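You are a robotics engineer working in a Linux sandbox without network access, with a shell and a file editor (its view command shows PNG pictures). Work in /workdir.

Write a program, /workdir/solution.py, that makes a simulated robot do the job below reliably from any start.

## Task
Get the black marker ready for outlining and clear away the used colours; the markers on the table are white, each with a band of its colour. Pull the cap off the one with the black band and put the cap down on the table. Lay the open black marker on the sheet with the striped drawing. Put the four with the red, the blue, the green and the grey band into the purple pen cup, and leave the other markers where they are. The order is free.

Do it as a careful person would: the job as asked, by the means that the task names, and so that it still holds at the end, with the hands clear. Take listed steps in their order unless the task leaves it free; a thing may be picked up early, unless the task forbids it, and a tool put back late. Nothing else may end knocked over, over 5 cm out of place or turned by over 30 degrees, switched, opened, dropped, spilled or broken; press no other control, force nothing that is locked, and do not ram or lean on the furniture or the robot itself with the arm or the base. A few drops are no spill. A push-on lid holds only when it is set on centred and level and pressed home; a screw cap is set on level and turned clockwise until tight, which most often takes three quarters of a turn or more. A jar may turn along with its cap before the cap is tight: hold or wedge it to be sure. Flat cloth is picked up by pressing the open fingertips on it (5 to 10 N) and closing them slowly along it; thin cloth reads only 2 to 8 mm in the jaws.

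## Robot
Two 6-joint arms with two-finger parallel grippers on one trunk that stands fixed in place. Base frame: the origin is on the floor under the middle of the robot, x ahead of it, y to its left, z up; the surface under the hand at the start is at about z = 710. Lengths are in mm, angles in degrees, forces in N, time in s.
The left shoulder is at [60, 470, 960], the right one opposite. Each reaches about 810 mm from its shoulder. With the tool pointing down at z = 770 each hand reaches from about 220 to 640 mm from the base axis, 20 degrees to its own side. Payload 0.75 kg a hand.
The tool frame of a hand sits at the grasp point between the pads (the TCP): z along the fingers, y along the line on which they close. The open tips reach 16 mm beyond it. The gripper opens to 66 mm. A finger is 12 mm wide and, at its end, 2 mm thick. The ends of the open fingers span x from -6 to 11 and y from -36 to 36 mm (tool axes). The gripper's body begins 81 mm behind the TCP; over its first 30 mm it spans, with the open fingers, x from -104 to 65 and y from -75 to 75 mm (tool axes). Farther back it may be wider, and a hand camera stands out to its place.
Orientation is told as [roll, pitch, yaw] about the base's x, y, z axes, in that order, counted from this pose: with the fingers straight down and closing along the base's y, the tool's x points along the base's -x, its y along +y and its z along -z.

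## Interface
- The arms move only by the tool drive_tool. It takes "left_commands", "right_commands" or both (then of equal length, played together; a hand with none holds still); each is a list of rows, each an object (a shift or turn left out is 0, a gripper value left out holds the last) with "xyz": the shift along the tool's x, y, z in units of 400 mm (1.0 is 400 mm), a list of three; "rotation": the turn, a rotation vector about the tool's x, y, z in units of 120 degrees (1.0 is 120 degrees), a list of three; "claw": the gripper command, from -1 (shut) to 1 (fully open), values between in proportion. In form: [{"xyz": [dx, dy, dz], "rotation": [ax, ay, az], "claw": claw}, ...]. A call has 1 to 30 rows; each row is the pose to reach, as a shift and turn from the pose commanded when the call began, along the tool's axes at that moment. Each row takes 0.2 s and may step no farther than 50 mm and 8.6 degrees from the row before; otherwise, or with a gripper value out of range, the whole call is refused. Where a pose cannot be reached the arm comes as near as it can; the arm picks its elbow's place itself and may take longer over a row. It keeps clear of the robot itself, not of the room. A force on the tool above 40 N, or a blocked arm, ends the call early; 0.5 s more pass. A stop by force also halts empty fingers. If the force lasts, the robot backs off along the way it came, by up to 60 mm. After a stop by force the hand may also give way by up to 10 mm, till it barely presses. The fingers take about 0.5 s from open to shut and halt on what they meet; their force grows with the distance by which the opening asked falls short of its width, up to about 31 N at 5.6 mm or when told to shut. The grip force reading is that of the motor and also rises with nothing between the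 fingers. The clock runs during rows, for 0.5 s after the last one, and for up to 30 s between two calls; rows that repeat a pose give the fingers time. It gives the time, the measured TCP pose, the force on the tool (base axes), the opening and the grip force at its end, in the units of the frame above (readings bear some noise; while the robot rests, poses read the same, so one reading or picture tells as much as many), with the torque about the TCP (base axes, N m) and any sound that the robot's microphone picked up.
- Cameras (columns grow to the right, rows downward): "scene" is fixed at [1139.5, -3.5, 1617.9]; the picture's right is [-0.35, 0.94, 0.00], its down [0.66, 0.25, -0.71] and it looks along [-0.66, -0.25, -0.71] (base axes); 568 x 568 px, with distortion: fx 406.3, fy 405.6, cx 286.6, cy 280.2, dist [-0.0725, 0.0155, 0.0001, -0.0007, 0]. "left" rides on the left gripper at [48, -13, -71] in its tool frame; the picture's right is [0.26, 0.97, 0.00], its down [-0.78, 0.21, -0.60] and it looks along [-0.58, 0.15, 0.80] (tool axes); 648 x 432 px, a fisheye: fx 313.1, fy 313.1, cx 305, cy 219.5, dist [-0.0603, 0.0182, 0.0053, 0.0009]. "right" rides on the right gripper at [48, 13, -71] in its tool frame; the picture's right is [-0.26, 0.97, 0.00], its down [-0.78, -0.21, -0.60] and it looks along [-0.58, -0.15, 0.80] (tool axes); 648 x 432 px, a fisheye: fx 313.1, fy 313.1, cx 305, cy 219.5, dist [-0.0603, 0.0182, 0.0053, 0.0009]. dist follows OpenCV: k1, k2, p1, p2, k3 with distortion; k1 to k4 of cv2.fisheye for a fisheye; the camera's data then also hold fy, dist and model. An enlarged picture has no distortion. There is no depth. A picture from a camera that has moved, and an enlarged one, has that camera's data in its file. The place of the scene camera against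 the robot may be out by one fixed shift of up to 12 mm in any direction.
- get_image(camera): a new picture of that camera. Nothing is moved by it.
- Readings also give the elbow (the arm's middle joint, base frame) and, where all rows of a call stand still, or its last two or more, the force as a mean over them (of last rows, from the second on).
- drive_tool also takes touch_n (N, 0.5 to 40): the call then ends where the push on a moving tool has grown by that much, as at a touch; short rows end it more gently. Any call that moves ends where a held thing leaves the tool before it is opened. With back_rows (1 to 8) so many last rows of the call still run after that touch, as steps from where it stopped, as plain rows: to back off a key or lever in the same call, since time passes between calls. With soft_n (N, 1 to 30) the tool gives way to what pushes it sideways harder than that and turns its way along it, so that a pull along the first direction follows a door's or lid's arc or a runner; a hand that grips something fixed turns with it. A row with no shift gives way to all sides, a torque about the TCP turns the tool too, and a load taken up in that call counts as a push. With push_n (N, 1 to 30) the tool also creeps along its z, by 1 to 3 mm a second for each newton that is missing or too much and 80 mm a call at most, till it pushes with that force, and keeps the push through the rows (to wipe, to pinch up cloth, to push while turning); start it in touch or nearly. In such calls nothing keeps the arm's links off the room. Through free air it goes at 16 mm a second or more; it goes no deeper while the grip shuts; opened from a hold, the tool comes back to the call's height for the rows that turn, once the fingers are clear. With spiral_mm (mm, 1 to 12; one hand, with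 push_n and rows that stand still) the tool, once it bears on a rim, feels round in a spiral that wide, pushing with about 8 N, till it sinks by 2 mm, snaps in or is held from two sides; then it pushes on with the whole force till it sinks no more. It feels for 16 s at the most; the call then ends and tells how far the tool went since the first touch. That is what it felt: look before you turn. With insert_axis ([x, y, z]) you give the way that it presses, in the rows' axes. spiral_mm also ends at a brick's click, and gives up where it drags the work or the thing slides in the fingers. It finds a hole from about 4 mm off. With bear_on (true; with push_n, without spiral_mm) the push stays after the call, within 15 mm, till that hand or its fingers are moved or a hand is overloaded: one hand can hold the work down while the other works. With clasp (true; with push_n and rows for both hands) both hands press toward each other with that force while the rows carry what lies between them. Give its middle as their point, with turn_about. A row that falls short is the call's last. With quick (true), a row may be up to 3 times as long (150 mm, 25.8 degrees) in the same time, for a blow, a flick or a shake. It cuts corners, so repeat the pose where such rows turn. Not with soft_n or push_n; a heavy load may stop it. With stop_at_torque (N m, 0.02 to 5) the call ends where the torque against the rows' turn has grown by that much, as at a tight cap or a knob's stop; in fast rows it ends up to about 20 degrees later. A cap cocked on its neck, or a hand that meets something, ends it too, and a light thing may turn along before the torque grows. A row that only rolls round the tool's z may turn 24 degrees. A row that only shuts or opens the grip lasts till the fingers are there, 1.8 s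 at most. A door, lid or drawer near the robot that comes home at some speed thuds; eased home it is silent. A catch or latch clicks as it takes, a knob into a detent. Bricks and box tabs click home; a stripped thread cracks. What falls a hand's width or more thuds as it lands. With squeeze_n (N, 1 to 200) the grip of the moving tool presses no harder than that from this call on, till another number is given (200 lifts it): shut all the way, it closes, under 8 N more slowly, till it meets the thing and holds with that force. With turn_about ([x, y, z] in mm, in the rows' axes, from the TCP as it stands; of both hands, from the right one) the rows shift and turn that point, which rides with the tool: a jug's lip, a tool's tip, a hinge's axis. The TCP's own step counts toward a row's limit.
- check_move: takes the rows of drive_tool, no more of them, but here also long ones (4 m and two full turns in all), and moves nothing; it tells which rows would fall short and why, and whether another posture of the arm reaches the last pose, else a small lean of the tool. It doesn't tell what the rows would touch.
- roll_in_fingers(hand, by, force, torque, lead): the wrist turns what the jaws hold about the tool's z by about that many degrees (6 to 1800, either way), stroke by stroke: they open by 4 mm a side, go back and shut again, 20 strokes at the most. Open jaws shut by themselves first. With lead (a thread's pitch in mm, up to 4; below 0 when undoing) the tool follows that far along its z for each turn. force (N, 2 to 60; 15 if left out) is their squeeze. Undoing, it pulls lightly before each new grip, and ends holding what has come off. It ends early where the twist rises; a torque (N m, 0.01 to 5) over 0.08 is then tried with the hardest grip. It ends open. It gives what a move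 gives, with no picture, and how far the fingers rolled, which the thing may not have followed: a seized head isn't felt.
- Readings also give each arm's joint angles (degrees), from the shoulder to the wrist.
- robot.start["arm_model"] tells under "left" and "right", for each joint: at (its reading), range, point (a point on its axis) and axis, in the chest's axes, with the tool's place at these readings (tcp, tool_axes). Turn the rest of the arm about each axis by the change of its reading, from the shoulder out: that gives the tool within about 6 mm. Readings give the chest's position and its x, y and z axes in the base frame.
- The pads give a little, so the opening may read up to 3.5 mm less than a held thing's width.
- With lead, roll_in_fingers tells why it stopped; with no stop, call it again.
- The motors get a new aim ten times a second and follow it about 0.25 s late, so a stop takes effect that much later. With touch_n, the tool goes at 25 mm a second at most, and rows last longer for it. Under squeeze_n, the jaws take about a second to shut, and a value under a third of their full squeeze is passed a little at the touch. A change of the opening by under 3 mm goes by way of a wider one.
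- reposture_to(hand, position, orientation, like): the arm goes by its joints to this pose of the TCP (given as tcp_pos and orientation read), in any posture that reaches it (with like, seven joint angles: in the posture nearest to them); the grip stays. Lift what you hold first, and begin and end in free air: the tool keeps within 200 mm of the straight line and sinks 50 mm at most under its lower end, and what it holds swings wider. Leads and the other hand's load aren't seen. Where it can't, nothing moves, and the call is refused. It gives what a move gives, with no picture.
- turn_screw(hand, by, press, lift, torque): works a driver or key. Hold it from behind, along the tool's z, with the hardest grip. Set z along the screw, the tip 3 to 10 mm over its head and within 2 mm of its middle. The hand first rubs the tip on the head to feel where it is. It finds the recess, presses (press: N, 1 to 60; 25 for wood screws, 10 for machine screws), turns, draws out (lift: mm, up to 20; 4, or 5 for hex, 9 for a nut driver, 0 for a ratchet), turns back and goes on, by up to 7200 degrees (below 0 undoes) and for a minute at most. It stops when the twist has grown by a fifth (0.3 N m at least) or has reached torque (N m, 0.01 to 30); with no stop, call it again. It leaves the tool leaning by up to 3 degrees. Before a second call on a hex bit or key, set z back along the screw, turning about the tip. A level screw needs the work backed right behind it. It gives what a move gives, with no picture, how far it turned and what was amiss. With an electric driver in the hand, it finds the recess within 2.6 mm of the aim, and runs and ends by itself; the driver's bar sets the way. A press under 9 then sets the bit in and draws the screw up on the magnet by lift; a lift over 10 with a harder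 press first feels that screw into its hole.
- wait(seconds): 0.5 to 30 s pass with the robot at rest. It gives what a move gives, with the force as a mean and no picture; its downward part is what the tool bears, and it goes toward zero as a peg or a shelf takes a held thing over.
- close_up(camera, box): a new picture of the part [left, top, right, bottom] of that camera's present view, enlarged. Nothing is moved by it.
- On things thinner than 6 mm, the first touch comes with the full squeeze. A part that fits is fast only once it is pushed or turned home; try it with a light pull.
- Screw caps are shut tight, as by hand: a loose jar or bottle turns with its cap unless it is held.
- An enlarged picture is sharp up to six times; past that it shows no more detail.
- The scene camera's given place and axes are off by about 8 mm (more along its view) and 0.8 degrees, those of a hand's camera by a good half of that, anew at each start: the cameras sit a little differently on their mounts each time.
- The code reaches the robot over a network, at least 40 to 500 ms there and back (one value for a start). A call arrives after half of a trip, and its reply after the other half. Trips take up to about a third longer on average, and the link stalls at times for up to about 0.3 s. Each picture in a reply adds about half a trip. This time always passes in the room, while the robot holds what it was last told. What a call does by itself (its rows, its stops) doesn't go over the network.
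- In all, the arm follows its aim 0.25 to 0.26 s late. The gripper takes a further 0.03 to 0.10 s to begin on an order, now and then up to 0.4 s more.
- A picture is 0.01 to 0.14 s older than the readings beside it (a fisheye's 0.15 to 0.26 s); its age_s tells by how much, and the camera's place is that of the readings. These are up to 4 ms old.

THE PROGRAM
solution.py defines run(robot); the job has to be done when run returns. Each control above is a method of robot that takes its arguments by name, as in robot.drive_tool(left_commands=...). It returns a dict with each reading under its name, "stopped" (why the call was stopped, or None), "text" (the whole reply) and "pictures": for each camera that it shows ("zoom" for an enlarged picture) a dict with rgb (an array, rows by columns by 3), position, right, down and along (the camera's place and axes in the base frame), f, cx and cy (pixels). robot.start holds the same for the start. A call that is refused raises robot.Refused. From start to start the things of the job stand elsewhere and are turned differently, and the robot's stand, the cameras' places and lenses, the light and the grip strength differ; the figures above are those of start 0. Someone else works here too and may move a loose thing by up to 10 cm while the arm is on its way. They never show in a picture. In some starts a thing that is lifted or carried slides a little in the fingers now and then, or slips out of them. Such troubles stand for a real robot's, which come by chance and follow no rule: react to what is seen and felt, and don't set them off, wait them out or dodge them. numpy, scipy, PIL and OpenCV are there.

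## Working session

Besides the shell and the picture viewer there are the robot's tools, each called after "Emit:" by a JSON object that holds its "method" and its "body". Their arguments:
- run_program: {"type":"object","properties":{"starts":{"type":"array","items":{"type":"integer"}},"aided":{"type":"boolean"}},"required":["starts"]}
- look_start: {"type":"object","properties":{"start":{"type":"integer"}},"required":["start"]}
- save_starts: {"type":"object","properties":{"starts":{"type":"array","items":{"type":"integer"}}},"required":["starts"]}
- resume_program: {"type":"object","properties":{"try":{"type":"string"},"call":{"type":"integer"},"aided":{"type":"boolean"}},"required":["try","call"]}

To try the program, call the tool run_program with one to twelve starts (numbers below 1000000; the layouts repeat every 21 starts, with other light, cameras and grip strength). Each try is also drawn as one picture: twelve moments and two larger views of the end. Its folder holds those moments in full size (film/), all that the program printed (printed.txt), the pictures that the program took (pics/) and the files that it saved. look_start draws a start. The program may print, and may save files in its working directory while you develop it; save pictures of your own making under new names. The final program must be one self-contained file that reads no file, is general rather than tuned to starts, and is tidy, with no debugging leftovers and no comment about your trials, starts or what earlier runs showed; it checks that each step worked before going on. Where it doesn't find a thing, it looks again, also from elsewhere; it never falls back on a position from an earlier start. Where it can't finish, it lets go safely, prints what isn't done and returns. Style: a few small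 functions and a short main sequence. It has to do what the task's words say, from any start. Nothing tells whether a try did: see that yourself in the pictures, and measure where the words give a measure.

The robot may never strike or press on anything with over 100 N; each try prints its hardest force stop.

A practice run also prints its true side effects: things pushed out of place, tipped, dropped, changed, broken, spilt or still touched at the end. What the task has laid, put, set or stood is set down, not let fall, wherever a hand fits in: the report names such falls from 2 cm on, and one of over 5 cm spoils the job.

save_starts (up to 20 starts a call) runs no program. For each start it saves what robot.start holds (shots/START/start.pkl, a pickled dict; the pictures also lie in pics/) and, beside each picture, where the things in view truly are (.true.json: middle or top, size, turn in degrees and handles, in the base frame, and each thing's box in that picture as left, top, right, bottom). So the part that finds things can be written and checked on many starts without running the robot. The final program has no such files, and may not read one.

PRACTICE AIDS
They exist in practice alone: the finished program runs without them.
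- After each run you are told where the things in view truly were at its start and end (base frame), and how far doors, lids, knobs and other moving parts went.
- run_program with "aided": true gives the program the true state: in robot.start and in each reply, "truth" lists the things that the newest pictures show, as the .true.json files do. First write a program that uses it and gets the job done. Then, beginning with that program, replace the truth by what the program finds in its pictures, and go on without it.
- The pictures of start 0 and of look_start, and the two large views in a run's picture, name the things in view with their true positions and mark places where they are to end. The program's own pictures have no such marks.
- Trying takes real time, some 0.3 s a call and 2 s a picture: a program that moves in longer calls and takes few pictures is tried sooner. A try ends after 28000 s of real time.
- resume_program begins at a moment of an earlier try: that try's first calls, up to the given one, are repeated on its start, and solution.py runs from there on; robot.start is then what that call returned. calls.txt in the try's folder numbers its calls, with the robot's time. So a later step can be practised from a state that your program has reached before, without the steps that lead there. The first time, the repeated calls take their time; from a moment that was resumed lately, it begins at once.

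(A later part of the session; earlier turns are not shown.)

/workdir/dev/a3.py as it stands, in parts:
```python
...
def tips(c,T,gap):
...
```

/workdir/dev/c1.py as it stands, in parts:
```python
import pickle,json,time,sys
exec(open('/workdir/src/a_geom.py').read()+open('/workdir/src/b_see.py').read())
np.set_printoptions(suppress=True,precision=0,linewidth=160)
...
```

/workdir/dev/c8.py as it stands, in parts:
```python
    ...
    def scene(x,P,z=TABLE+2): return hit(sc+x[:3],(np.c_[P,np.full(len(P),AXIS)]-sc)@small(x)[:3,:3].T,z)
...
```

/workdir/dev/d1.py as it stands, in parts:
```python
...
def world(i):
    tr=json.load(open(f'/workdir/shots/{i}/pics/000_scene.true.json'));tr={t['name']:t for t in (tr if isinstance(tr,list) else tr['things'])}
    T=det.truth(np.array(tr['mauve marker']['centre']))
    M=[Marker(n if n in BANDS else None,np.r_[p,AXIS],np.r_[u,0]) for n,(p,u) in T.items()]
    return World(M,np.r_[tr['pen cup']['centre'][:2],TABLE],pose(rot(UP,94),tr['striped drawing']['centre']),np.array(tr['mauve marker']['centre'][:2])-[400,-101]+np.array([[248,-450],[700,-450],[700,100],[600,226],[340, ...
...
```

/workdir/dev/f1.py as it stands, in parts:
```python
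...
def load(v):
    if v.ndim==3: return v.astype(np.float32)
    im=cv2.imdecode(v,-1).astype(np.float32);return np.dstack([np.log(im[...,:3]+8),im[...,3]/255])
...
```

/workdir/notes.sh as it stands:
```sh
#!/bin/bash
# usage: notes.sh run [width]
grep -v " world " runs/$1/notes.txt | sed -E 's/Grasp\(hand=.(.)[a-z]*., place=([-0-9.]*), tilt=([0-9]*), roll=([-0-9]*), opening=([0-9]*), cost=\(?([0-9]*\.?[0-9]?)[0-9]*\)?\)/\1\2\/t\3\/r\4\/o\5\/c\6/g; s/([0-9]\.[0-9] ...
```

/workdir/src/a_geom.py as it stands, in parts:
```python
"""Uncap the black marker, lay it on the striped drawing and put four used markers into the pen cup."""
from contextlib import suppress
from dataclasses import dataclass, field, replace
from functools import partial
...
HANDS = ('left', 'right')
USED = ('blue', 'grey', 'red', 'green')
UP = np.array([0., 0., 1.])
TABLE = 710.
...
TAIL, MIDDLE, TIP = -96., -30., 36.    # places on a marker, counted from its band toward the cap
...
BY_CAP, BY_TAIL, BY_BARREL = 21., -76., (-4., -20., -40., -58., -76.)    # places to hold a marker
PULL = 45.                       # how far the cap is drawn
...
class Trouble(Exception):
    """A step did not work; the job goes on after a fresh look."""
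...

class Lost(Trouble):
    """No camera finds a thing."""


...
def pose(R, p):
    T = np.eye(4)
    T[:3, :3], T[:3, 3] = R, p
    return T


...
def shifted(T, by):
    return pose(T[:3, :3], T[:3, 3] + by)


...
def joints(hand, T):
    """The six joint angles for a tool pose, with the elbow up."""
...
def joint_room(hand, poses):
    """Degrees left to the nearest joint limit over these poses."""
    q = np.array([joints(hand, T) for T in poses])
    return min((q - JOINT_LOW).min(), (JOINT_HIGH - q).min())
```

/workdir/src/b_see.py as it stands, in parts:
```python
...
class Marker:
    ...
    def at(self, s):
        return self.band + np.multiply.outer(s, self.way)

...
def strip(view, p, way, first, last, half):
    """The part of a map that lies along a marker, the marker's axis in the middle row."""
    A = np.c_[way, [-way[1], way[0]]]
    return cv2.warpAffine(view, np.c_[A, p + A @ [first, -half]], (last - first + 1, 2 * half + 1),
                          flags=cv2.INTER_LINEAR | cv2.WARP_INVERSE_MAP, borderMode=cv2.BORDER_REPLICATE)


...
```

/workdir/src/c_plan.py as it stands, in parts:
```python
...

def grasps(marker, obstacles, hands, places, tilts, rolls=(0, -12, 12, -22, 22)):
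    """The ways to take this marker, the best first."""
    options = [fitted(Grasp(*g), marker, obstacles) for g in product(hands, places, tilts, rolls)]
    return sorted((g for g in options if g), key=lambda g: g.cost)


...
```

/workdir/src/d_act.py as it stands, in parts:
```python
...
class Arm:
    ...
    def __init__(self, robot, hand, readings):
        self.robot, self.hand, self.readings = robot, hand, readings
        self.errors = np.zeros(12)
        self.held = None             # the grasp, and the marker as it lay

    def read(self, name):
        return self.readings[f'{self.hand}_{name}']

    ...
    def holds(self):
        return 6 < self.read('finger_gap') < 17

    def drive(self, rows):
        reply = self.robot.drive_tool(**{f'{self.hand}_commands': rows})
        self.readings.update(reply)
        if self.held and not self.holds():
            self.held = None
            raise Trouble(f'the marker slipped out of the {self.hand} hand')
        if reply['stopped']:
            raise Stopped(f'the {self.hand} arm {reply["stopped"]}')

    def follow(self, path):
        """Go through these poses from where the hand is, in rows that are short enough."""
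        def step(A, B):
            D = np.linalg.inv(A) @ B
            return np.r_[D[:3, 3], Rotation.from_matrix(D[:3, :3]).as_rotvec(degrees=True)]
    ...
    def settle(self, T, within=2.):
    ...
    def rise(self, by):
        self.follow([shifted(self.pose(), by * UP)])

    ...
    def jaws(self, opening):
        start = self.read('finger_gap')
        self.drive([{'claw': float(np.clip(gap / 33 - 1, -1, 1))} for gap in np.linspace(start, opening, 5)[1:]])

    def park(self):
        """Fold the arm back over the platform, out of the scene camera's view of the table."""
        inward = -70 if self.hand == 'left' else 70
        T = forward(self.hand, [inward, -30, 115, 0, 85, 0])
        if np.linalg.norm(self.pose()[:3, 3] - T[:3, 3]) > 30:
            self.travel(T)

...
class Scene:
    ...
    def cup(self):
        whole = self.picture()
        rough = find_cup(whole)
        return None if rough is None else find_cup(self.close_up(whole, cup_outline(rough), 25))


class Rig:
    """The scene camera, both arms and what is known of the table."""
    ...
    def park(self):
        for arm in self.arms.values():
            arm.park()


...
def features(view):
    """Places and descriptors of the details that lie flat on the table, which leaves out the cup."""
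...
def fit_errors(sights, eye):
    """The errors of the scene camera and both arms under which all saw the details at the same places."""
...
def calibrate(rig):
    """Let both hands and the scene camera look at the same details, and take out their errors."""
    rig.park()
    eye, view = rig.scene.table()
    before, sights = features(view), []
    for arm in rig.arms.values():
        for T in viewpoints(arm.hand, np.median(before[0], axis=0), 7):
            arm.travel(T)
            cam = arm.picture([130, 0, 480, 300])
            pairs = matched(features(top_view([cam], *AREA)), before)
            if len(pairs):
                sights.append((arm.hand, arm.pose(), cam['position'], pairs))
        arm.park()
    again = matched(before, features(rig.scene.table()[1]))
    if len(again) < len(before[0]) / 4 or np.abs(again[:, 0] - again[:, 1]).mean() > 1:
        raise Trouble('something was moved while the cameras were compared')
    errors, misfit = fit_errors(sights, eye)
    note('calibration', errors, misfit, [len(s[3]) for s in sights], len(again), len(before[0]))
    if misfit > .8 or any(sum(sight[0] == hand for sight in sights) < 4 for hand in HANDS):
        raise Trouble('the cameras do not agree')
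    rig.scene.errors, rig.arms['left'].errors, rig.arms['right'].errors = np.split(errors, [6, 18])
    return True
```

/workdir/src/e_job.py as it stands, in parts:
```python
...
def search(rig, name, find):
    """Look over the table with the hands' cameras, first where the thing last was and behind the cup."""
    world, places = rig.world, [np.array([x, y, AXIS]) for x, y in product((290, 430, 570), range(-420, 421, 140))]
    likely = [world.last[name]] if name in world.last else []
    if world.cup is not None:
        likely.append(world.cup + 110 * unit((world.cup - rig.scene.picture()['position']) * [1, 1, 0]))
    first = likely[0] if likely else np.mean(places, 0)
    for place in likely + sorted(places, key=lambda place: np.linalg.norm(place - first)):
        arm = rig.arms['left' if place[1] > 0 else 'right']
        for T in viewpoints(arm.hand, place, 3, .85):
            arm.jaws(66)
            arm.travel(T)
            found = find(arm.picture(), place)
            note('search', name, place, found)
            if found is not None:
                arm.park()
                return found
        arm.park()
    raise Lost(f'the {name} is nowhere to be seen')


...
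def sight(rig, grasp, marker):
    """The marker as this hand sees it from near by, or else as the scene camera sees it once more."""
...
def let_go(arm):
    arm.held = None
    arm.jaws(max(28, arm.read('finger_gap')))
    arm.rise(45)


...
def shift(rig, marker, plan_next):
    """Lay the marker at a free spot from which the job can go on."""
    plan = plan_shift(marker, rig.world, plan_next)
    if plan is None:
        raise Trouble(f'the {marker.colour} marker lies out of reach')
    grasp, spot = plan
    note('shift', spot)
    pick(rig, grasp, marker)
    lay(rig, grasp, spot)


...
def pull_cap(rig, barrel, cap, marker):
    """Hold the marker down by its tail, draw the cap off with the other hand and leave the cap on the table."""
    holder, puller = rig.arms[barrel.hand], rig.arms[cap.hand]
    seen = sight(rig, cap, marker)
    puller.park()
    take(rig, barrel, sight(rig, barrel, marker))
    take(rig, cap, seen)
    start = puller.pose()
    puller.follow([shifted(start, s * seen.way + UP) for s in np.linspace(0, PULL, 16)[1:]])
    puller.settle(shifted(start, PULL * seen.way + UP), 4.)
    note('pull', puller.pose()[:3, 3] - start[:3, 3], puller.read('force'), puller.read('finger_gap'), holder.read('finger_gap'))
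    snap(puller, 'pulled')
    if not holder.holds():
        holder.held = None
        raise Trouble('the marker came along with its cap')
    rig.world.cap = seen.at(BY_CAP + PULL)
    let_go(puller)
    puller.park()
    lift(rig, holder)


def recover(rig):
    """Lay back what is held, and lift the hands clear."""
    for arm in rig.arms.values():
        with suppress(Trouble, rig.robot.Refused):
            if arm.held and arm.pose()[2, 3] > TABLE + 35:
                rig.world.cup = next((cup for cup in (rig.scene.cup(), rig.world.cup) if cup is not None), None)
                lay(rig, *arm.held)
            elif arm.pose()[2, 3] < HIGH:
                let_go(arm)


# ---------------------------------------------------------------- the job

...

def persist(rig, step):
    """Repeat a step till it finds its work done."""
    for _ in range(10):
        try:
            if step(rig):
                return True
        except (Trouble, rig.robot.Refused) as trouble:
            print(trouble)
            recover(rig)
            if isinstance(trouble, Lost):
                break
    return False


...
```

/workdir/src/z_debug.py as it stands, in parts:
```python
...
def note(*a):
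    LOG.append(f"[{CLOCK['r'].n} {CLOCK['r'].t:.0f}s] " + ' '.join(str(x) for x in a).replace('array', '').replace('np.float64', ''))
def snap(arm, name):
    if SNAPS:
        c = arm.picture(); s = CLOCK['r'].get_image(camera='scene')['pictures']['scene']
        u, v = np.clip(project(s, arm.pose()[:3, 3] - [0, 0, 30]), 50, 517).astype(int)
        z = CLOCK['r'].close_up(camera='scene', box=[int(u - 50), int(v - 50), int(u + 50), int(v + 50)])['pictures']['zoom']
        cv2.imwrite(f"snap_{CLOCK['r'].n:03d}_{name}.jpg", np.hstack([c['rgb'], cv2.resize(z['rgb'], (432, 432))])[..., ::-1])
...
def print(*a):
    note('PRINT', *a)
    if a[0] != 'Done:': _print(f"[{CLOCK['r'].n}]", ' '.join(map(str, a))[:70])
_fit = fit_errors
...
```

```bash
cd /workdir; python3 - <<'EOF'
import glob,re,numpy as np
ins=[];tips=[];grips=[];cal=[];sec=[]
for f in sorted(glob.glob('runs/01[2-4]*/notes.txt')):
    L=[l for l in open(f) if 'unsettled' not in l]
    for i,l in enumerate(L):
        if '] cup (' in l:
            if 'None' in l: print(f[5:16],l[:80])
            if '] lower' in L[i+1]:
                h=[float(x) for x in re.findall(r'lower \[([^\]]*)\]',L[i+1])[0].split()];ins.append(h[-1])
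                if h[-1]>1.5: print(f[5:16],L[i+1].strip()[:130])
        if '] tips' in l: tips.append(float(l.split()[-1]))
        if '] grip' in l:
            grips.append(float(l.split()[3]))
            if '] lower' in L[i-1]: sec.append((re.findall(r'lower \[([^\]]*)\]',L[i-3])[0].split()[-1],re.findall(r'lower \[([^\]]*)\]',L[i-1])[0].split()[-1],l.split()[3]))
        if 'calibration' in l: cal.append((round(float(re.findall(r'\] (0\.\d+)',l)[0]),2),min(eval(re.findall(r'\[\d+,[^\]]*\]',l)[0])),len(eval(re.findall(r'\[\d+,[^\]]*\]',l)[0])),*l.split()[-2:]))
        if 'sight' in l and l.strip().endswith('[]'): print(f[5:16],l[:30],'unseen')
print(len(ins),'tips',np.percentile(tips,[0,5,50,95,100]).round(1),'grip',np.percentile(grips,[0,5,50,100]));print(cal);print(sec)
EOF
```

```text
72 tips [-2.7 -1.6  0.1  2.6  4.9] grip [10.9   11.155 11.65  12.1  ]
[(0.33, 81, 14, '558', '677'), (0.29, 85, 14, '521', '642'), (0.31, 85, 14, '534', '635'), (0.4, 42, 14, '547', '675'), (0.44, 45, 14, '483', '557'), (0.31, 86, 14, '442', '566'), (0.33, 71, 14, '569', '681'), (0.3, 106, 14, '525', '644'), (0.36, 66, 14, '485', '593'), (0.39, 45, 14, '526', '650'), (0.41, 58, 14, '585', '741'), (0.4, 57, 14, '504', '622'), (0.31, 50, 14, '578', '739'), (0.28, 109, 14, '497', '621'), (0.27, 92, 14, '645', '754'), (0.35, 43, 14, '572', '663'), (0.31, 39, 14, '516', '649'), (0.26, 89, 14, '471', '569')]
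[('19.5', '17.7', '11.5'), ('17.9', '16.', '11.7'), ('18.4', '16.1', '11.5'), ('15.7', '13.8', '11.6'), ('17.6', '15.6', '11.1'), ('17.3', '15.3', '11.6'), ('18.2', '15.9', '11.5'), ('16.7', '14.9', '11.7'), ('16.9', '15.1', '11.6'), ('18.4', '16.5', '11.7'), ('17.2', '15.', '11.3'), ('18.', '15.9', '11.1'), ('17.1', '15.2', '11.5'), ('18.1', '16.8', '10.9'), ('20.6', '18.9', '11.6'), ('16.7', '14.7', '11.7'), ('18.1', '16.2', '10.9'), ('16.7', '14.9', '11.4'), ('17.2', '15.6', '11.6'), ('17.5', '15.5', '11.5'), ('17.2', '15.2', '11.5'), ('17.', '15.8', '10.9'), ('18.2', '16.4', '11.5'), ('17.5', '15.4', '11.5'), ('18.6', '16.4', '11.3'), ('18.3', '16.3', '11.1')]
```

```bash
cd /workdir; grep -h -o "SOUND.*" runs/01*/notes.txt | sort | uniq -c; python3 - <<'EOF'
def sub(f,a,b,n=1):
    s=open(f).read(); assert s.count(a)==n,(f,a,s.count(a)); open(f,'w').write(s.replace(a,b))
A,B,C,D,E='src/a_geom.py','src/b_see.py','src/c_plan.py','src/d_act.py','src/e_job.py'
sub(A,'''class Lost(Trouble):
    """No camera finds a thing."""''','''class Hopeless(Trouble):
    """Another go at the step would change nothing."""''')
sub(C,"rolls=(0, -12, 12, -22, 22)):","rolls=(0, -12, 12)):")
sub(C,"    q = np.array([joints(hand, T) for T in poses])\n    easy","    q = np.reshape([joints(hand, T) for T in poses], (-1, 6))\n    easy")
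sub(D,"""        self.readings.update(reply)
""","""        self.readings.update(reply)
        self.heard += str(reply.get('heard', ''))
""")
sub(D,"""        self.held = None             # the grasp, and the marker as it lay
""","""        self.held = None             # the grasp, and the marker as it lay
        self.heard = ''
""")
sub(D,"""    before, sights = features(view), []
""","""    before, sights = features(view), []
    if not len(before[0]):
        raise Trouble('the scene camera sees no details on the table')
""")
sub(D,"""    errors, misfit = fit_errors(sights, eye)
""","""    if any(sum(sight[0] == hand for sight in sights) < 4 for hand in HANDS):
        raise Trouble('the hands see too few of the details on the table')
    errors, misfit = fit_errors(sights, eye)
""")
sub(D,"if misfit > .8 or any(sum(sight[0] == hand for sight in sights) < 4 for hand in HANDS):","if misfit > .8:")
sub(E,"raise Lost(f'the {name}","raise Hopeless(f'the {name}")
sub(E,"raise Trouble(f'the {marker.colour} marker lies out of reach')","raise Hopeless(f'the {marker.colour} marker lies out of reach')")
s=open(E).read()
a=s.index("    start = puller.pose()");b=s.index("    let_go(puller)")
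s=s[:a]+'''    start, puller.heard = puller.pose(), ''
    try:
        puller.follow([shifted(start, s * seen.way + UP) for s in np.linspace(0, PULL, 16)[1:]])
        puller.settle(shifted(start, PULL * seen.way + UP), 4.)
    finally:
        drawn = (puller.pose() - start)[:3, 3] @ seen.way
        if 'pop' in puller.heard or drawn > PULL - 10 and puller.holds() and holder.holds():
            rig.world.cap = seen.at(BY_CAP + drawn)
    note('pull', puller.pose()[:3, 3] - start[:3, 3], puller.read('force'), puller.read('finger_gap'), holder.read('finger_gap'))
    snap(puller, 'pulled')
    if rig.world.cap is None or drawn < PULL - 10:
        raise Trouble('the cap did not come clear of the marker')
'''+s[b:]
a=s.index("def recover(rig):");b=s.index("# ---------------------------------------------------------------- the job")
s=s[:a]+'''def free_hands(rig):
    """Lay back what is still held, and open the hands."""
    for arm in rig.arms.values():
        if arm.held and arm.pose()[2, 3] > TABLE + 35:
            if (cup := rig.scene.cup()) is not None:
                rig.world.cup = cup
            lay(rig, *arm.held)
        elif arm.read('finger_gap') < 20:
            let_go(arm)


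'''+s[b:]
a=s.index("def persist(rig, step):")
s=s[:a]+'''def withdraw(rig):
    rig.park()
    return True


def persist(rig, step):
    """Repeat a step, each time with empty hands, till it finds its work done."""
    for _ in range(8):
        try:
            free_hands(rig)
            if step(rig):
                return True
        except (Trouble, rig.robot.Refused) as trouble:
            print(trouble)
            if isinstance(trouble, Hopeless):
                break
    return False


def run(robot):
    rig = Rig(robot)
    steps = {f'put the {colour} marker into the cup': partial(clear_away, colour) for colour in USED}
    steps['uncap the black marker and lay it on the sheet'] = make_ready
    if persist(rig, calibrate):
        for _ in range(2):       # what was in a marker's way may be gone by the second round
            steps = {name: step for name, step in steps.items() if not persist(rig, step)}
    persist(rig, withdraw)
    print('Not done: ' + '; '.join(steps) if steps else 'The job is done.')
'''
open(E,'w').write(s)
sub(A,"from contextlib import suppress\n","")
sub('src/z_debug.py',"if a[0] != 'Done:':","if a[0] != 'The job is done.':")
open('src/z_faults.py','w').write('''
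# ---- debug only: wrong beliefs and a drop, once each
FIRED = set()
def once(k):
    if k in FIRED: return False
    FIRED.add(k); note('FAULT', k); return True
_locate, _put, _pick, _pull, _spot = locate, put_in_cup, pick, pull_cap, sheet_spot
def locate(rig, colour):
    m = _locate(rig, colour)
    if colour == 'blue' and once('marker'): m.band = m.band + [-20, 70, 0]
    return m
def put_in_cup(rig, grasp):
    if once('cup over'): rig.world.cup = rig.world.cup + [-50, -50, 0]
    return _put(rig, grasp)
def pick(rig, grasp, marker):
    if marker.colour == 'grey' and once('cup pick'): rig.world.cup = rig.world.cup + [0, 60, 0]
    return _pick(rig, grasp, marker)
def pull_cap(rig, barrel, cap, marker):
    _pull(rig, barrel, cap, marker)
    if once('drop'): rig.arms[barrel.hand].rise(15); rig.arms[barrel.hand].jaws(30)
_lay = lay
def lay(rig, grasp, spot):
    if rig.world.cap is not None and np.linalg.norm(spot.at(MIDDLE) - rig.world.sheet[:3, 3]) < 30 and once('sheet'):
        spot = replace(spot, band=spot.band + [-15, 85, 0])
    return _lay(rig, grasp, spot)
''')
EOF
./build.sh; cat src/z_faults.py >> solution.py; cd dev; python3 d1.py | grep -E "NONE|SHIFT" | cut -c1-220
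```

```text
     22 SOUND heard pop
      1 SOUND heard thud
      1 SOUND heard thud, thud, thud
3 cup [411. 197.] |blu l21/32/0/36 c4 L3 |gre SHIFT l-40/22/0/36 [390. 100.] |red l21/12/0/36 c1 L3 in60>104 |gre l21/22/0/36 c1 L4 in36>83 |blk r-40/22/0/36 [290.  50.] c4 r-76/22/0/36 l21/40/0/36 L46 True 19s
4 cup [392. 176.] |blu l21/32/0/36 c4 L3 |gre l-76/22/12/36 c4 L2 |red SHIFT r-40/22/0/36 [315. 100.] |gre l21/22/0/36 c1 L5 in36>66 |blk r-76/22/0/36 [290. 200.] c3 r-76/32/0/36 l21/40/0/36 L14 True 21s
9 cup [398.  94.] |blu r21/22/0/36 c3 L2 |gre r21/22/12/36 c3 L3 |red SHIFT r-40/22/0/36 [315.  25.] |gre l21/22/0/36 c1 L6 in36>83 |blk r-76/22/0/36 [290. 125.] c2 r-76/22/0/36 l21/40/0/36 L14 True 5s
10 cup [430.  98.] |blu r21/22/0/36 c3 L4 |gre r21/22/12/36 c3 L3 |red SHIFT r-40/22/0/36 [340.   0.] |gre l21/22/0/36 c1 L6 in36>111 |blk r-76/22/0/36 [315. 100.] c2 r-76/22/0/36 l21/40/0/36 L23 True 3s
13 cup [407. 116.] |blu r21/22/0/36 c5 L4 |gre r21/22/12/36 c4 L3 |red SHIFT r-40/22/0/36 [340.   0.] |gre l21/22/0/36 c1 L5 in36>83 |blk r-76/22/0/36 [315. 150.] c2 r-76/22/0/36 l21/40/0/36 L14 True 5s
19 cup [305.  87.] |blu r21/22/0/36 c4 L3 |gre l-76/40/0/36 c2 L2 |red SHIFT l-40/22/0/36 [465.  25.] |gre l21/32/0/36 c2 L6 in36>126 |blk r-76/22/0/36 [490.   0.] c2 r-76/32/0/36 l21/32/0/36 L33 True 4s
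```

Emit:
{"method": "run_program", "body": {"starts": [31,45,58]}}

```text
start 31: the program ran to its end; ended at 3273 s after 1729 calls; force stops 0; side effects: drawing was pushed out of place; picture: runs/015_start31/film.png
truly, at the start (base frame, mm): black marker middle [517.0, -187.0, 716.0], turned -88.0 degrees; white table top [440.0, -305.0, 710.0], turned -90.0 degrees; striped drawing middle [352.0, -277.0, 711.0], its own corners [[240.0, -134.0, 710.0], [255.0, -429.0, 719.0], [463.0, -417.0, 726.0], [438.0, -131.0, 730.0]], 100% lying open; red marker middle [296.0, -11.0, 716.0], turned -177.0 degrees; pen cup middle [430.0, 98.0, 759.0], turned 120.0 degrees; grey marker middle [518.0, 16.0, 716.0], turned 79.0 degrees; cornflower blue marker middle [540.0, -80.0, 716.0], turned -26.0 degrees; emerald green marker middle [308.0, 234.0, 716.0], turned -44.0 degrees; red marker cap middle [348.0, 5.0, 716.0], turned -154.0 degrees; mauve marker cap middle [413.0, -105.0, 716.0], turned 87.0 degrees; peach marker middle [425.0, -39.0, 716.0], turned 101.0 degrees; mauve marker middle [400.0, -51.0, 716.0], turned 86.0 degrees; rose pink marker cap middle [453.0, -111.0, 716.0], turned 101.0 degrees; peach marker cap middle [436.0, -92.0, 716.0], turned 103.0 degrees; emerald green marker cap middle [306.0, 288.0, 716.0], turned -22.0 degrees; rose pink marker middle [442.0, -57.0, 716.0], turned 103.0 degrees
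truly, at the end (base frame, mm): black marker middle [714.0, -356.0, 725.0], turned -84.0 degrees; white table top [440.0, -305.0, 710.0], turned -90.0 degrees; striped drawing middle [725.0, -472.0, 737.0], its own corners [[746.0, -322.0, 733.0], [557.0, -509.0, 718.0], [701.0, -649.0, 752.0], [861.0, -418.0, 806.0]], 86% lying open; red marker middle [441.0, 117.0, 778.0], turned -177.0 degrees; pen cup middle [431.0, 100.0, 759.0], turned 119.0 degrees; grey marker middle [430.0, 122.0, 773.0], turned 2.0 degrees; cornflower blue marker middle [448.0, 105.0, 774.0], turned -158.0 degrees; emerald green marker middle [439.0, 93.0, 771.0], turned -168.0 degrees; black marker cap middle [298.0, 162.0, 716.0], turned -142.0 degrees; grey marker cap middle [452.0, 133.0, 822.0], turned 2.0 degrees; cornflower blue marker cap middle [468.0, 114.0, 824.0], turned -158.0 degrees; emerald green marker cap middle [468.0, 97.0, 817.0], turned -168.0 degrees
truly, parts that move: table drawer slides from 0 (shut) to 300 (open) mm: 0 at the start, 0 to 0 on the way, 0 at the end
[127] the blue marker is not where it was
[731] the marker slipped out of the right hand
[1036] the marker slipped out of the right hand
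[1729] the sheet is nowhere to be seen
[1729] Not done: uncap the black marker and lay it on the sheet

start 45: the program ran to its end; ended at 1628 s after 1099 calls; force stops 0; side effects: none; picture: runs/015_start45/film.png
truly, at the start (base frame, mm): black marker middle [517.0, -137.0, 716.0], turned -88.0 degrees; white table top [440.0, -255.0, 710.0], turned -90.0 degrees; striped drawing middle [352.0, -227.0, 711.0], its own corners [[240.0, -84.0, 710.0], [255.0, -379.0, 719.0], [463.0, -367.0, 726.0], [438.0, -81.0, 730.0]], 100% lying open; red marker middle [296.0, 39.0, 716.0], turned -177.0 degrees; pen cup middle [411.0, 197.0, 759.0], turned 140.0 degrees; grey marker middle [518.0, 66.0, 716.0], turned 79.0 degrees; cornflower blue marker middle [540.0, -30.0, 716.0], turned -26.0 degrees; emerald green marker middle [308.0, 284.0, 716.0], turned -44.0 degrees; mauve marker cap middle [413.0, -55.0, 716.0], turned 87.0 degrees; peach marker cap middle [436.0, -42.0, 716.0], turned 103.0 degrees; rose pink marker cap middle [453.0, -61.0, 716.0], turned 101.0 degrees; mauve marker middle [400.0, -1.0, 716.0], turned 86.0 degrees; rose pink marker middle [442.0, -7.0, 716.0], turned 103.0 degrees; peach marker middle [425.0, 11.0, 716.0], turned 101.0 degrees; red marker cap middle [348.0, 55.0, 716.0], turned -154.0 degrees; cornflower blue marker cap middle [488.0, -12.0, 716.0], turned -16.0 degrees
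truly, at the end (base frame, mm): black marker middle [367.0, -218.0, 716.0], turned 4.0 degrees; white table top [440.0, -255.0, 710.0], turned -90.0 degrees; striped drawing middle [348.0, -238.0, 711.0], its own corners [[230.0, -100.0, 710.0], [258.0, -395.0, 719.0], [465.0, -373.0, 726.0], [427.0, -89.0, 730.0]], 100% lying open; red marker middle [434.0, 199.0, 777.0], turned 178.0 degrees; pen cup middle [435.0, 197.0, 759.0], turned 137.0 degrees; grey marker middle [448.0, 197.0, 781.0], turned -2.0 degrees; cornflower blue marker middle [459.0, 196.0, 777.0], turned -178.0 degrees; emerald green marker middle [424.0, 200.0, 783.0], turned 178.0 degrees; emerald green marker cap middle [438.0, 200.0, 835.0], turned 178.0 degrees; red marker cap middle [449.0, 198.0, 829.0], turned 178.0 degrees; black marker cap middle [298.0, 166.0, 716.0], turned -82.0 degrees; cornflower blue marker cap middle [474.0, 196.0, 829.0], turned -178.0 degrees
truly, parts that move: table drawer slides from 0 (shut) to 300 (open) mm: 0 at the start, 0 to 0 on the way, 0 at the end
[149] the blue marker is not where it was
[198] the marker slipped out of the left hand
[392] the cup was moved
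[887] the marker slipped out of the right hand

start 58: the program ran to its end; ended at 1326 s after 821 calls; force stops 0; side effects: none; picture: runs/015_start58/film.png
truly, at the start (base frame, mm): black marker middle [517.0, -187.0, 716.0], turned -88.0 degrees; white table top [440.0, -305.0, 710.0], turned -90.0 degrees; striped drawing middle [352.0, -277.0, 711.0], its own corners [[240.0, -134.0, 710.0], [255.0, -429.0, 719.0], [463.0, -417.0, 726.0], [438.0, -131.0, 730.0]], 100% lying open; red marker middle [296.0, -11.0, 716.0], turned -177.0 degrees; pen cup middle [278.0, 83.0, 759.0], turned -21.0 degrees; grey marker middle [518.0, 16.0, 716.0], turned 79.0 degrees; cornflower blue marker middle [540.0, -80.0, 716.0], turned -26.0 degrees; emerald green marker middle [308.0, 234.0, 716.0], turned -44.0 degrees; mauve marker cap middle [413.0, -105.0, 716.0], turned 87.0 degrees; mauve marker middle [400.0, -51.0, 716.0], turned 86.0 degrees; red marker cap middle [348.0, 5.0, 716.0], turned -154.0 degrees; peach marker cap middle [436.0, -92.0, 716.0], turned 103.0 degrees; rose pink marker cap middle [453.0, -111.0, 716.0], turned 101.0 degrees; peach marker middle [425.0, -39.0, 716.0], turned 101.0 degrees; rose pink marker middle [442.0, -57.0, 716.0], turned 103.0 degrees; cornflower blue marker cap middle [488.0, -62.0, 716.0], turned -16.0 degrees
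truly, at the end (base frame, mm): black marker middle [357.0, -269.0, 716.0], turned 2.0 degrees; white table top [440.0, -305.0, 710.0], turned -90.0 degrees; striped drawing middle [344.0, -288.0, 712.0], its own corners [[219.0, -156.0, 714.0], [263.0, -449.0, 719.0], [469.0, -416.0, 726.0], [416.0, -135.0, 732.0]], 100% lying open; red marker middle [271.0, 93.0, 775.0], turned -108.0 degrees; pen cup middle [288.0, 81.0, 759.0], turned -14.0 degrees; grey marker middle [305.0, 77.0, 775.0], turned -47.0 degrees; cornflower blue marker middle [298.0, 95.0, 772.0], turned -61.0 degrees; emerald green marker middle [294.0, 86.0, 777.0], turned -122.0 degrees; red marker cap middle [270.0, 115.0, 824.0], turned -108.0 degrees; cornflower blue marker cap middle [285.0, 119.0, 819.0], turned -61.0 degrees; emerald green marker cap middle [304.0, 96.0, 829.0], turned -122.0 degrees; grey marker cap middle [283.0, 59.0, 728.0], turned -47.0 degrees
truly, parts that move: table drawer slides from 0 (shut) to 300 (open) mm: 0 at the start, 0 to 0 on the way, 0 at the end
[140] the blue marker is not where it was
[671] the marker slipped out of the right hand
```

```bash
cd /workdir; ./notes.sh 015_start31 150 | grep -v -E "unsettled|search" | sed -n '/FAULT drop/,$p' | head -48; echo ======; ./notes.sh 015_start45 150 | grep -E "FAULT|PRINT|cup \(|shift"; grep " world " runs/015_start45/notes.txt | sed -E 's/ world .*\] \[/ [/' | paste -s
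```

```text
[729 1152s] FAULT drop
[731 1156s] PRINT the marker slipped out of the right hand
[752 1194s] sight black r-40.0/t32/r0/o36/c2.9 [('black', ([2.9, 2.3, 0. ]), (-1.49))]
[772 1219s] lower [25.6 20.6 17.9 15.8 14.8] [ 5.1 6.1 7.5 11.2] [-0.1 1.5 14.7] [2.2, 3.2, 2.3]
[772 1219s] tips 0.99
[773 1221s] grip 12.0 32.6 [0.7 1.2 3. ]
[775 1224s] inland [0. 0. 0.] 123.08
[776 1225s] FAULT sheet
[792 1248s] lower [23.8 20.9 19.6 15.9 15.9] [ 5.6 5.5 6.4 11.1] [-0.1 -0.1 15.8] [-1.7, 0.5, 0.6]
[792 1248s] tips 2.04
[817 1297s] sight black r-4.0/t22/r0/o36/c0.0 [('black', ([-0.8, 0.7, 0. ]), (-0.49))]
[836 1320s] lower [22.3 17.5 16.7 15.4 15.3] [ 3.8 4. 6.1 10.1] [ 0.7 0.7 15.3] [2.1, 2.6, 7.0]
[836 1320s] tips 2.04
[837 1322s] grip 10.9 32.9 [0. 0.3 3.6]
[839 1324s] inland [0. 0. 0.] 107.14
[857 1345s] lower [19.5 17.7 16.1 15.8 15.4] [ 6. 8.7 9.8 15.6] [ 1.2 1.9 15.5] [-4.0, -2.3, 5.7]
[857 1345s] tips 2.20
[881 1390s] sight black r-4.0/t22/r0/o36/c0.0 [('black', ([ 2.3, -12.2, 0. ]), (7.95e-15))]
[898 1411s] lower [22.3 19.9 18.2 15.6 15.5] [ 6.2 5.2 6.2 11. ] [ 0.8 0.5 15.6] [-1.8, -1.6, 2.2]
[898 1411s] tips 2.32
[899 1414s] grip 11.0 33.3 [-0.1 -0.3 3.7]
[901 1416s] inland [0. 0. 0.] 111.64
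[920 1448s] lower [21.8 20.1 17.1 15.7 15.5] [ 7.4 6.2 9.4 14.4] [ 2.3 0.7 15.5] [1.5, 1.9, 1.6]
[920 1448s] tips 2.17
[943 1492s] sight black r-40.0/t22/r0/o36/c0.0 [('black', ([ 0.5, -6.9, 0. ]), (-0.49))]
[961 1515s] lower [22.2 20.7 17.7 15.6 15.3] [ 5.8 6.9 6.5 10.8] [ 1.5 0. 15.5] [-0.3, 0.3, 1.3]
[961 1515s] tips 2.22
[962 1517s] grip 11.3 32.1 [ 1.4 -0.1 3.6]
[964 1519s] inland [0. 0. 0.] 117.90
[983 1552s] lower [20.3 18.6 17.6 17.5 17.3] [ 4.4 4.4 7.9 12.9] [ 1.1 0.5 17.3] [0.4, 1.5, 4.3]
[983 1552s] tips 4.04
[1007 1598s] sight black r-20.0/t22/r0/o36/c0.0 [('black', ([ 10.5, -12.7, 0. ]), (1.49))]
[1012 1607s] sight black r-20.0/t22/r0/o36/c0.0 [('black', ([ 13.6, -15. , 0. ]), (1.99))]
[1018 1619s] sight black r-20.0/t22/r0/o36/c0.0 [('black', ([ 8.5, -11.5, 0. ]), (1.99))]
[1034 1640s] lower [22.1 18.7 17.6 16.9 16.6] [ 5.7 6.1 8.8 11.1] [ 2.5 0.1 16.5] [-3.8, -3.3, 4.6]
[1034 1640s] tips 3.23
[1035 1643s] grip 6.1 22.1 [2.3 0.6 4.7]
[1036 1644s] PRINT the marker slipped out of the right hand
[1060 1690s] sight black r-40.0/t22/r0/o36/c0.0 [('black', ([-6.6, 2.9, 0. ]), (0.49))]
[1076 1710s] lower [21.1 19.4 18.3 17.3 17.2] [ 5.6 4.7 6.6 10.3] [ 0.6 0.9 17.5] [-2.6, -0.2, 3.2]
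[1076 1710s] tips 4.26
[1077 1718s] grip 11.3 32.9 [-2.1 -3.3 5.7]
[1079 1720s] inland [0. 0. 0.] 110.65
[1103 1752s] lower [17.1 16.9 16.9 16.8 16.7] [ 7.9 8.9 9.3 12.1] [ 2.5 1.2 16.6] [-4.1, -1.5, 7.7]
[1103 1752s] tips 3.31
[1126 1793s] sight black r-76.0/t12/r0/o36/c0.6 [('black', ([13.4, -8.8, 0. ]), (-3.49))]
[1131 1802s] sight black r-76.0/t12/r0/o36/c0.6 [('black', ([15.7, -7.8, 0. ]), (-4.99))]
[1136 1814s] sight black r-76.0/t12/r0/o36/c0.6 [('black', ([ 11.9, -10. , 0. ]), (-3.49))]
======
[121 225s] FAULT marker
[149 287s] PRINT the blue marker is not where it was
[197 360s] FAULT cup over
[198 362s] PRINT the marker slipped out of the left hand
[215 376s] shift Marker(colour='blue', band=([590., 125., 716.]), way=([-0.5, 0.9, 0. ]))
[326 553s] cup (0.0, ([1., 0., 0.]), 15) [ 0. -0. 0.]
[377 591s] shift Marker(colour='grey', band=([415., 100., 716.]), way=([1., 0., 0.]))
[377 591s] FAULT cup pick
[392 642s] PRINT the cup was moved
[407 655s] shift Marker(colour='grey', band=([415., 100., 716.]), way=([1., 0., 0.]))
[514 821s] cup (0.0, ([1., 0., 0.]), 15) [-0.2 -0. 0. ]
[601 938s] cup (0.8, ([1., 0., 0.]), 15) [-0. -0. 0.]
[693 1055s] cup (0.0, ([1., 0., 0.]), 15) [-0. 0. 0.]
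[746 1096s] shift Marker(colour='black', band=([315., 100., 716.]), way=([-0.2, 1. , 0. ]))
[885 1327s] FAULT drop
[887 1331s] PRINT the marker slipped out of the right hand
[902 1342s] shift Marker(colour='black', band=([340., 50., 716.]), way=([-0.2, 1. , 0. ]))
[998 1494s] FAULT sheet
[1099 1621s] PRINT The job is done.
[121 225s] [424.4 197.7 710. ]	[149 287s] [424.4 197.7 710. ]	[160 287s] [424.4 197.7 710. ]	[215 376s] [424.3 197.7 710. ]	[283 484s] [424.4 197.7 710. ]	[295 496s] [424.4 197.7 710. ]	[366 591s] [424.5 197.7 710. ]	[377 591s] [424.5 197.7 710. ]	[407 655s] [424.5 197.7 710. ]	[478 757s] [424.6 197.7 710. ]	[556 862s] [424.6 197.7 710. ]	[567 862s] [424.6 197.7 710. ]	[644 979s] [433.6 197.9 710. ]	[655 979s] [433.6 197.9 710. ]	[735 1096s] [447.6 197.8 710. ]	[746 1096s] [447.4 197.9 710. ]	[813 1198s] [447.6 197.8 710. ]	[902 1342s] [447.6 197.8 710. ]	[970 1443s] [447.6 197.8 710. ]	[1034 1532s] [447.5 197.8 710. ]	[1099 1621s] [447.5 197.8 710. ]
```

```bash
cd /workdir; ls runs/015_start31/film; python3 - <<'EOF'
import pickle
print([(v[0],'S' if v[3][2]>1300 else 'H') for v in pickle.load(open('/workdir/runs/015_start31/views.pkl','rb'))][-16:])
EOF
```

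```text
00_0s.png
01_301s.png
02_685s.png
03_1073s.png
04_1304s.png
05_1499s.png
06_1697s.png
07_1825s.png
08_1904s.png
09_2240s.png
10_2760s.png
11_3273s.png
[(817, 'H'), (874, 'S'), (881, 'H'), (937, 'S'), (943, 'H'), (1000, 'S'), (1007, 'H'), (1012, 'H'), (1018, 'H'), (1052, 'S'), (1060, 'H'), (1119, 'S'), (1126, 'H'), (1131, 'H'), (1136, 'H'), (1150, 'S')]
```

```bash
cd /workdir && ls && wc -l src/* && cat src/a_geom.py
```

```text
build.sh
dev
mont.py
notes.sh
pics
runs
shots
solution.py
src
src_bak_1600
start0
  112 src/a_geom.py
  253 src/b_see.py
  229 src/c_plan.py
  263 src/d_act.py
  276 src/e_job.py
   50 src/y_collect.py
   43 src/z_debug.py
   25 src/z_faults.py
 1251 total
"""Uncap the black marker, lay it on the striped drawing and put four used markers into the pen cup."""
from dataclasses import dataclass, field, replace
from functools import partial
from itertools import compress, product
from operator import itemgetter

import cv2
import numpy as np
from scipy import ndimage
from scipy.optimize import least_squares
from scipy.spatial import ConvexHull, KDTree
from scipy.spatial.transform import Rotation

HANDS = ('left', 'right')
USED = ('blue', 'grey', 'red', 'green')
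UP = np.array([0., 0., 1.])
TABLE = 710.
AXIS = TABLE + 6                 # height of a lying marker's axis
TAIL, MIDDLE, TIP = -96., -30., 36.    # places on a marker, counted from its band toward the cap
CUP_FOOT, CUP_RIM, CUP_HEIGHT = 33., 43., 98.
SHEET = (297., 210.)
BY_CAP, BY_TAIL, BY_BARREL = 21., -76., (-4., -20., -40., -58., -76.)    # places to hold a marker
PULL = 45.                       # how far the cap is drawn
INLAND = 100.                    # what falls this far from the table's edge stays on the table
HIGH = TABLE + 150               # clear of all that stands on the table
AREA = np.array([[190., -560.], [720., 560.]])    # the part of the table within reach
PLATFORM = (160., 835.)          # x and z of the edge that the arms stand behind
# A band against the white beside it, in log colour: brightness, red over green, blue over green.
BANDS = {'black': (-1.45, 0, .03), 'blue': (-.41, -.2, .37), 'red': (-.88, 1.11, -.03),
         'green': (-.88, -1.2, -.15), 'grey': (-.24, -.01, -.02)}

SHOULDER = {'left': np.array([60., 470., 960.]), 'right': np.array([60., -470., 960.])}
UPPER_ARM, FOREARM, WRIST, CROOK = 305.9, 300., 200., 11.3
FLANGE = np.array([[0., 0, 1], [0, 1, 0], [-1, 0, 0]])
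JOINT_LOW = np.array([-170, -60, 36, -170, 14, -170])
JOINT_HIGH = np.array([170, 68, 150, 170, 122, 170])
DOWN = np.diag([-1., 1., -1.])


class Trouble(Exception):
    """A step did not work; the job goes on after a fresh look."""


class Stopped(Trouble):
    """The robot ended a move early."""


class Hopeless(Trouble):
    """Another go at the step would change nothing."""


# ---------------------------------------------------------------- geometry

def unit(v):
    return np.asarray(v, float) / np.linalg.norm(v)


def rot(axis, degrees):
    return cv2.Rodrigues(unit(axis) * np.radians(degrees))[0]


def heading(degrees):
    return np.array([np.cos(np.radians(degrees)), np.sin(np.radians(degrees)), 0.])


def pose(R, p):
    T = np.eye(4)
    T[:3, :3], T[:3, 3] = R, p
    return T


def apply(T, points):
    return np.asarray(points) @ T[:3, :3].T + T[:3, 3]


def shifted(T, by):
    return pose(T[:3, :3], T[:3, 3] + by)


def circle(centre, radius, n=24):
    return centre + radius * np.array([heading(a) for a in np.arange(n) * 360 / n])


def forward(hand, q):
    """Tool pose for the six joint angles."""
    a, b = np.radians([q[1] + CROOK, q[1] + q[2]])
    wrist = rot(UP, q[0]) @ [UPPER_ARM * np.sin(a) + FOREARM * np.sin(b), 0,
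                             UPPER_ARM * np.cos(a) + FOREARM * np.cos(b)]
    R = (rot(UP, q[0]) @ rot([0, 1, 0], q[1] + q[2] - 90)
         @ Rotation.from_euler('XYX', q[3:], degrees=True).as_matrix() @ FLANGE)
    return pose(R, SHOULDER[hand] + wrist + WRIST * R[:, 2])


def joints(hand, T):
    """The six joint angles for a tool pose, with the elbow up."""
    def corner(a, b, c):
        return np.degrees(np.arccos(np.clip((a * a + b * b - c * c) / (2 * a * b), -1, 1)))
    x, y, z = T[:3, 3] - WRIST * T[:3, 2] - SHOULDER[hand]
    span, turn = np.sqrt(x * x + y * y + z * z), np.degrees(np.arctan2(y, x))
    lift = np.degrees(np.arccos(z / span)) - corner(UPPER_ARM, span, FOREARM) - CROOK
    bend = 180 - corner(UPPER_ARM, FOREARM, span) + CROOK
    W = (rot(UP, turn) @ rot([0, 1, 0], lift + bend - 90)).T @ T[:3, :3] @ FLANGE.T
    wrist = np.arctan2([W[1, 0], np.hypot(W[0, 1], W[0, 2]), W[0, 1]], [-W[2, 0], W[0, 0], W[0, 2]])
    return np.array([turn, lift, bend, *np.degrees(wrist)])


def joint_room(hand, poses):
    """Degrees left to the nearest joint limit over these poses."""
    q = np.array([joints(hand, T) for T in poses])
    return min((q - JOINT_LOW).min(), (JOINT_HIGH - q).min())
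```

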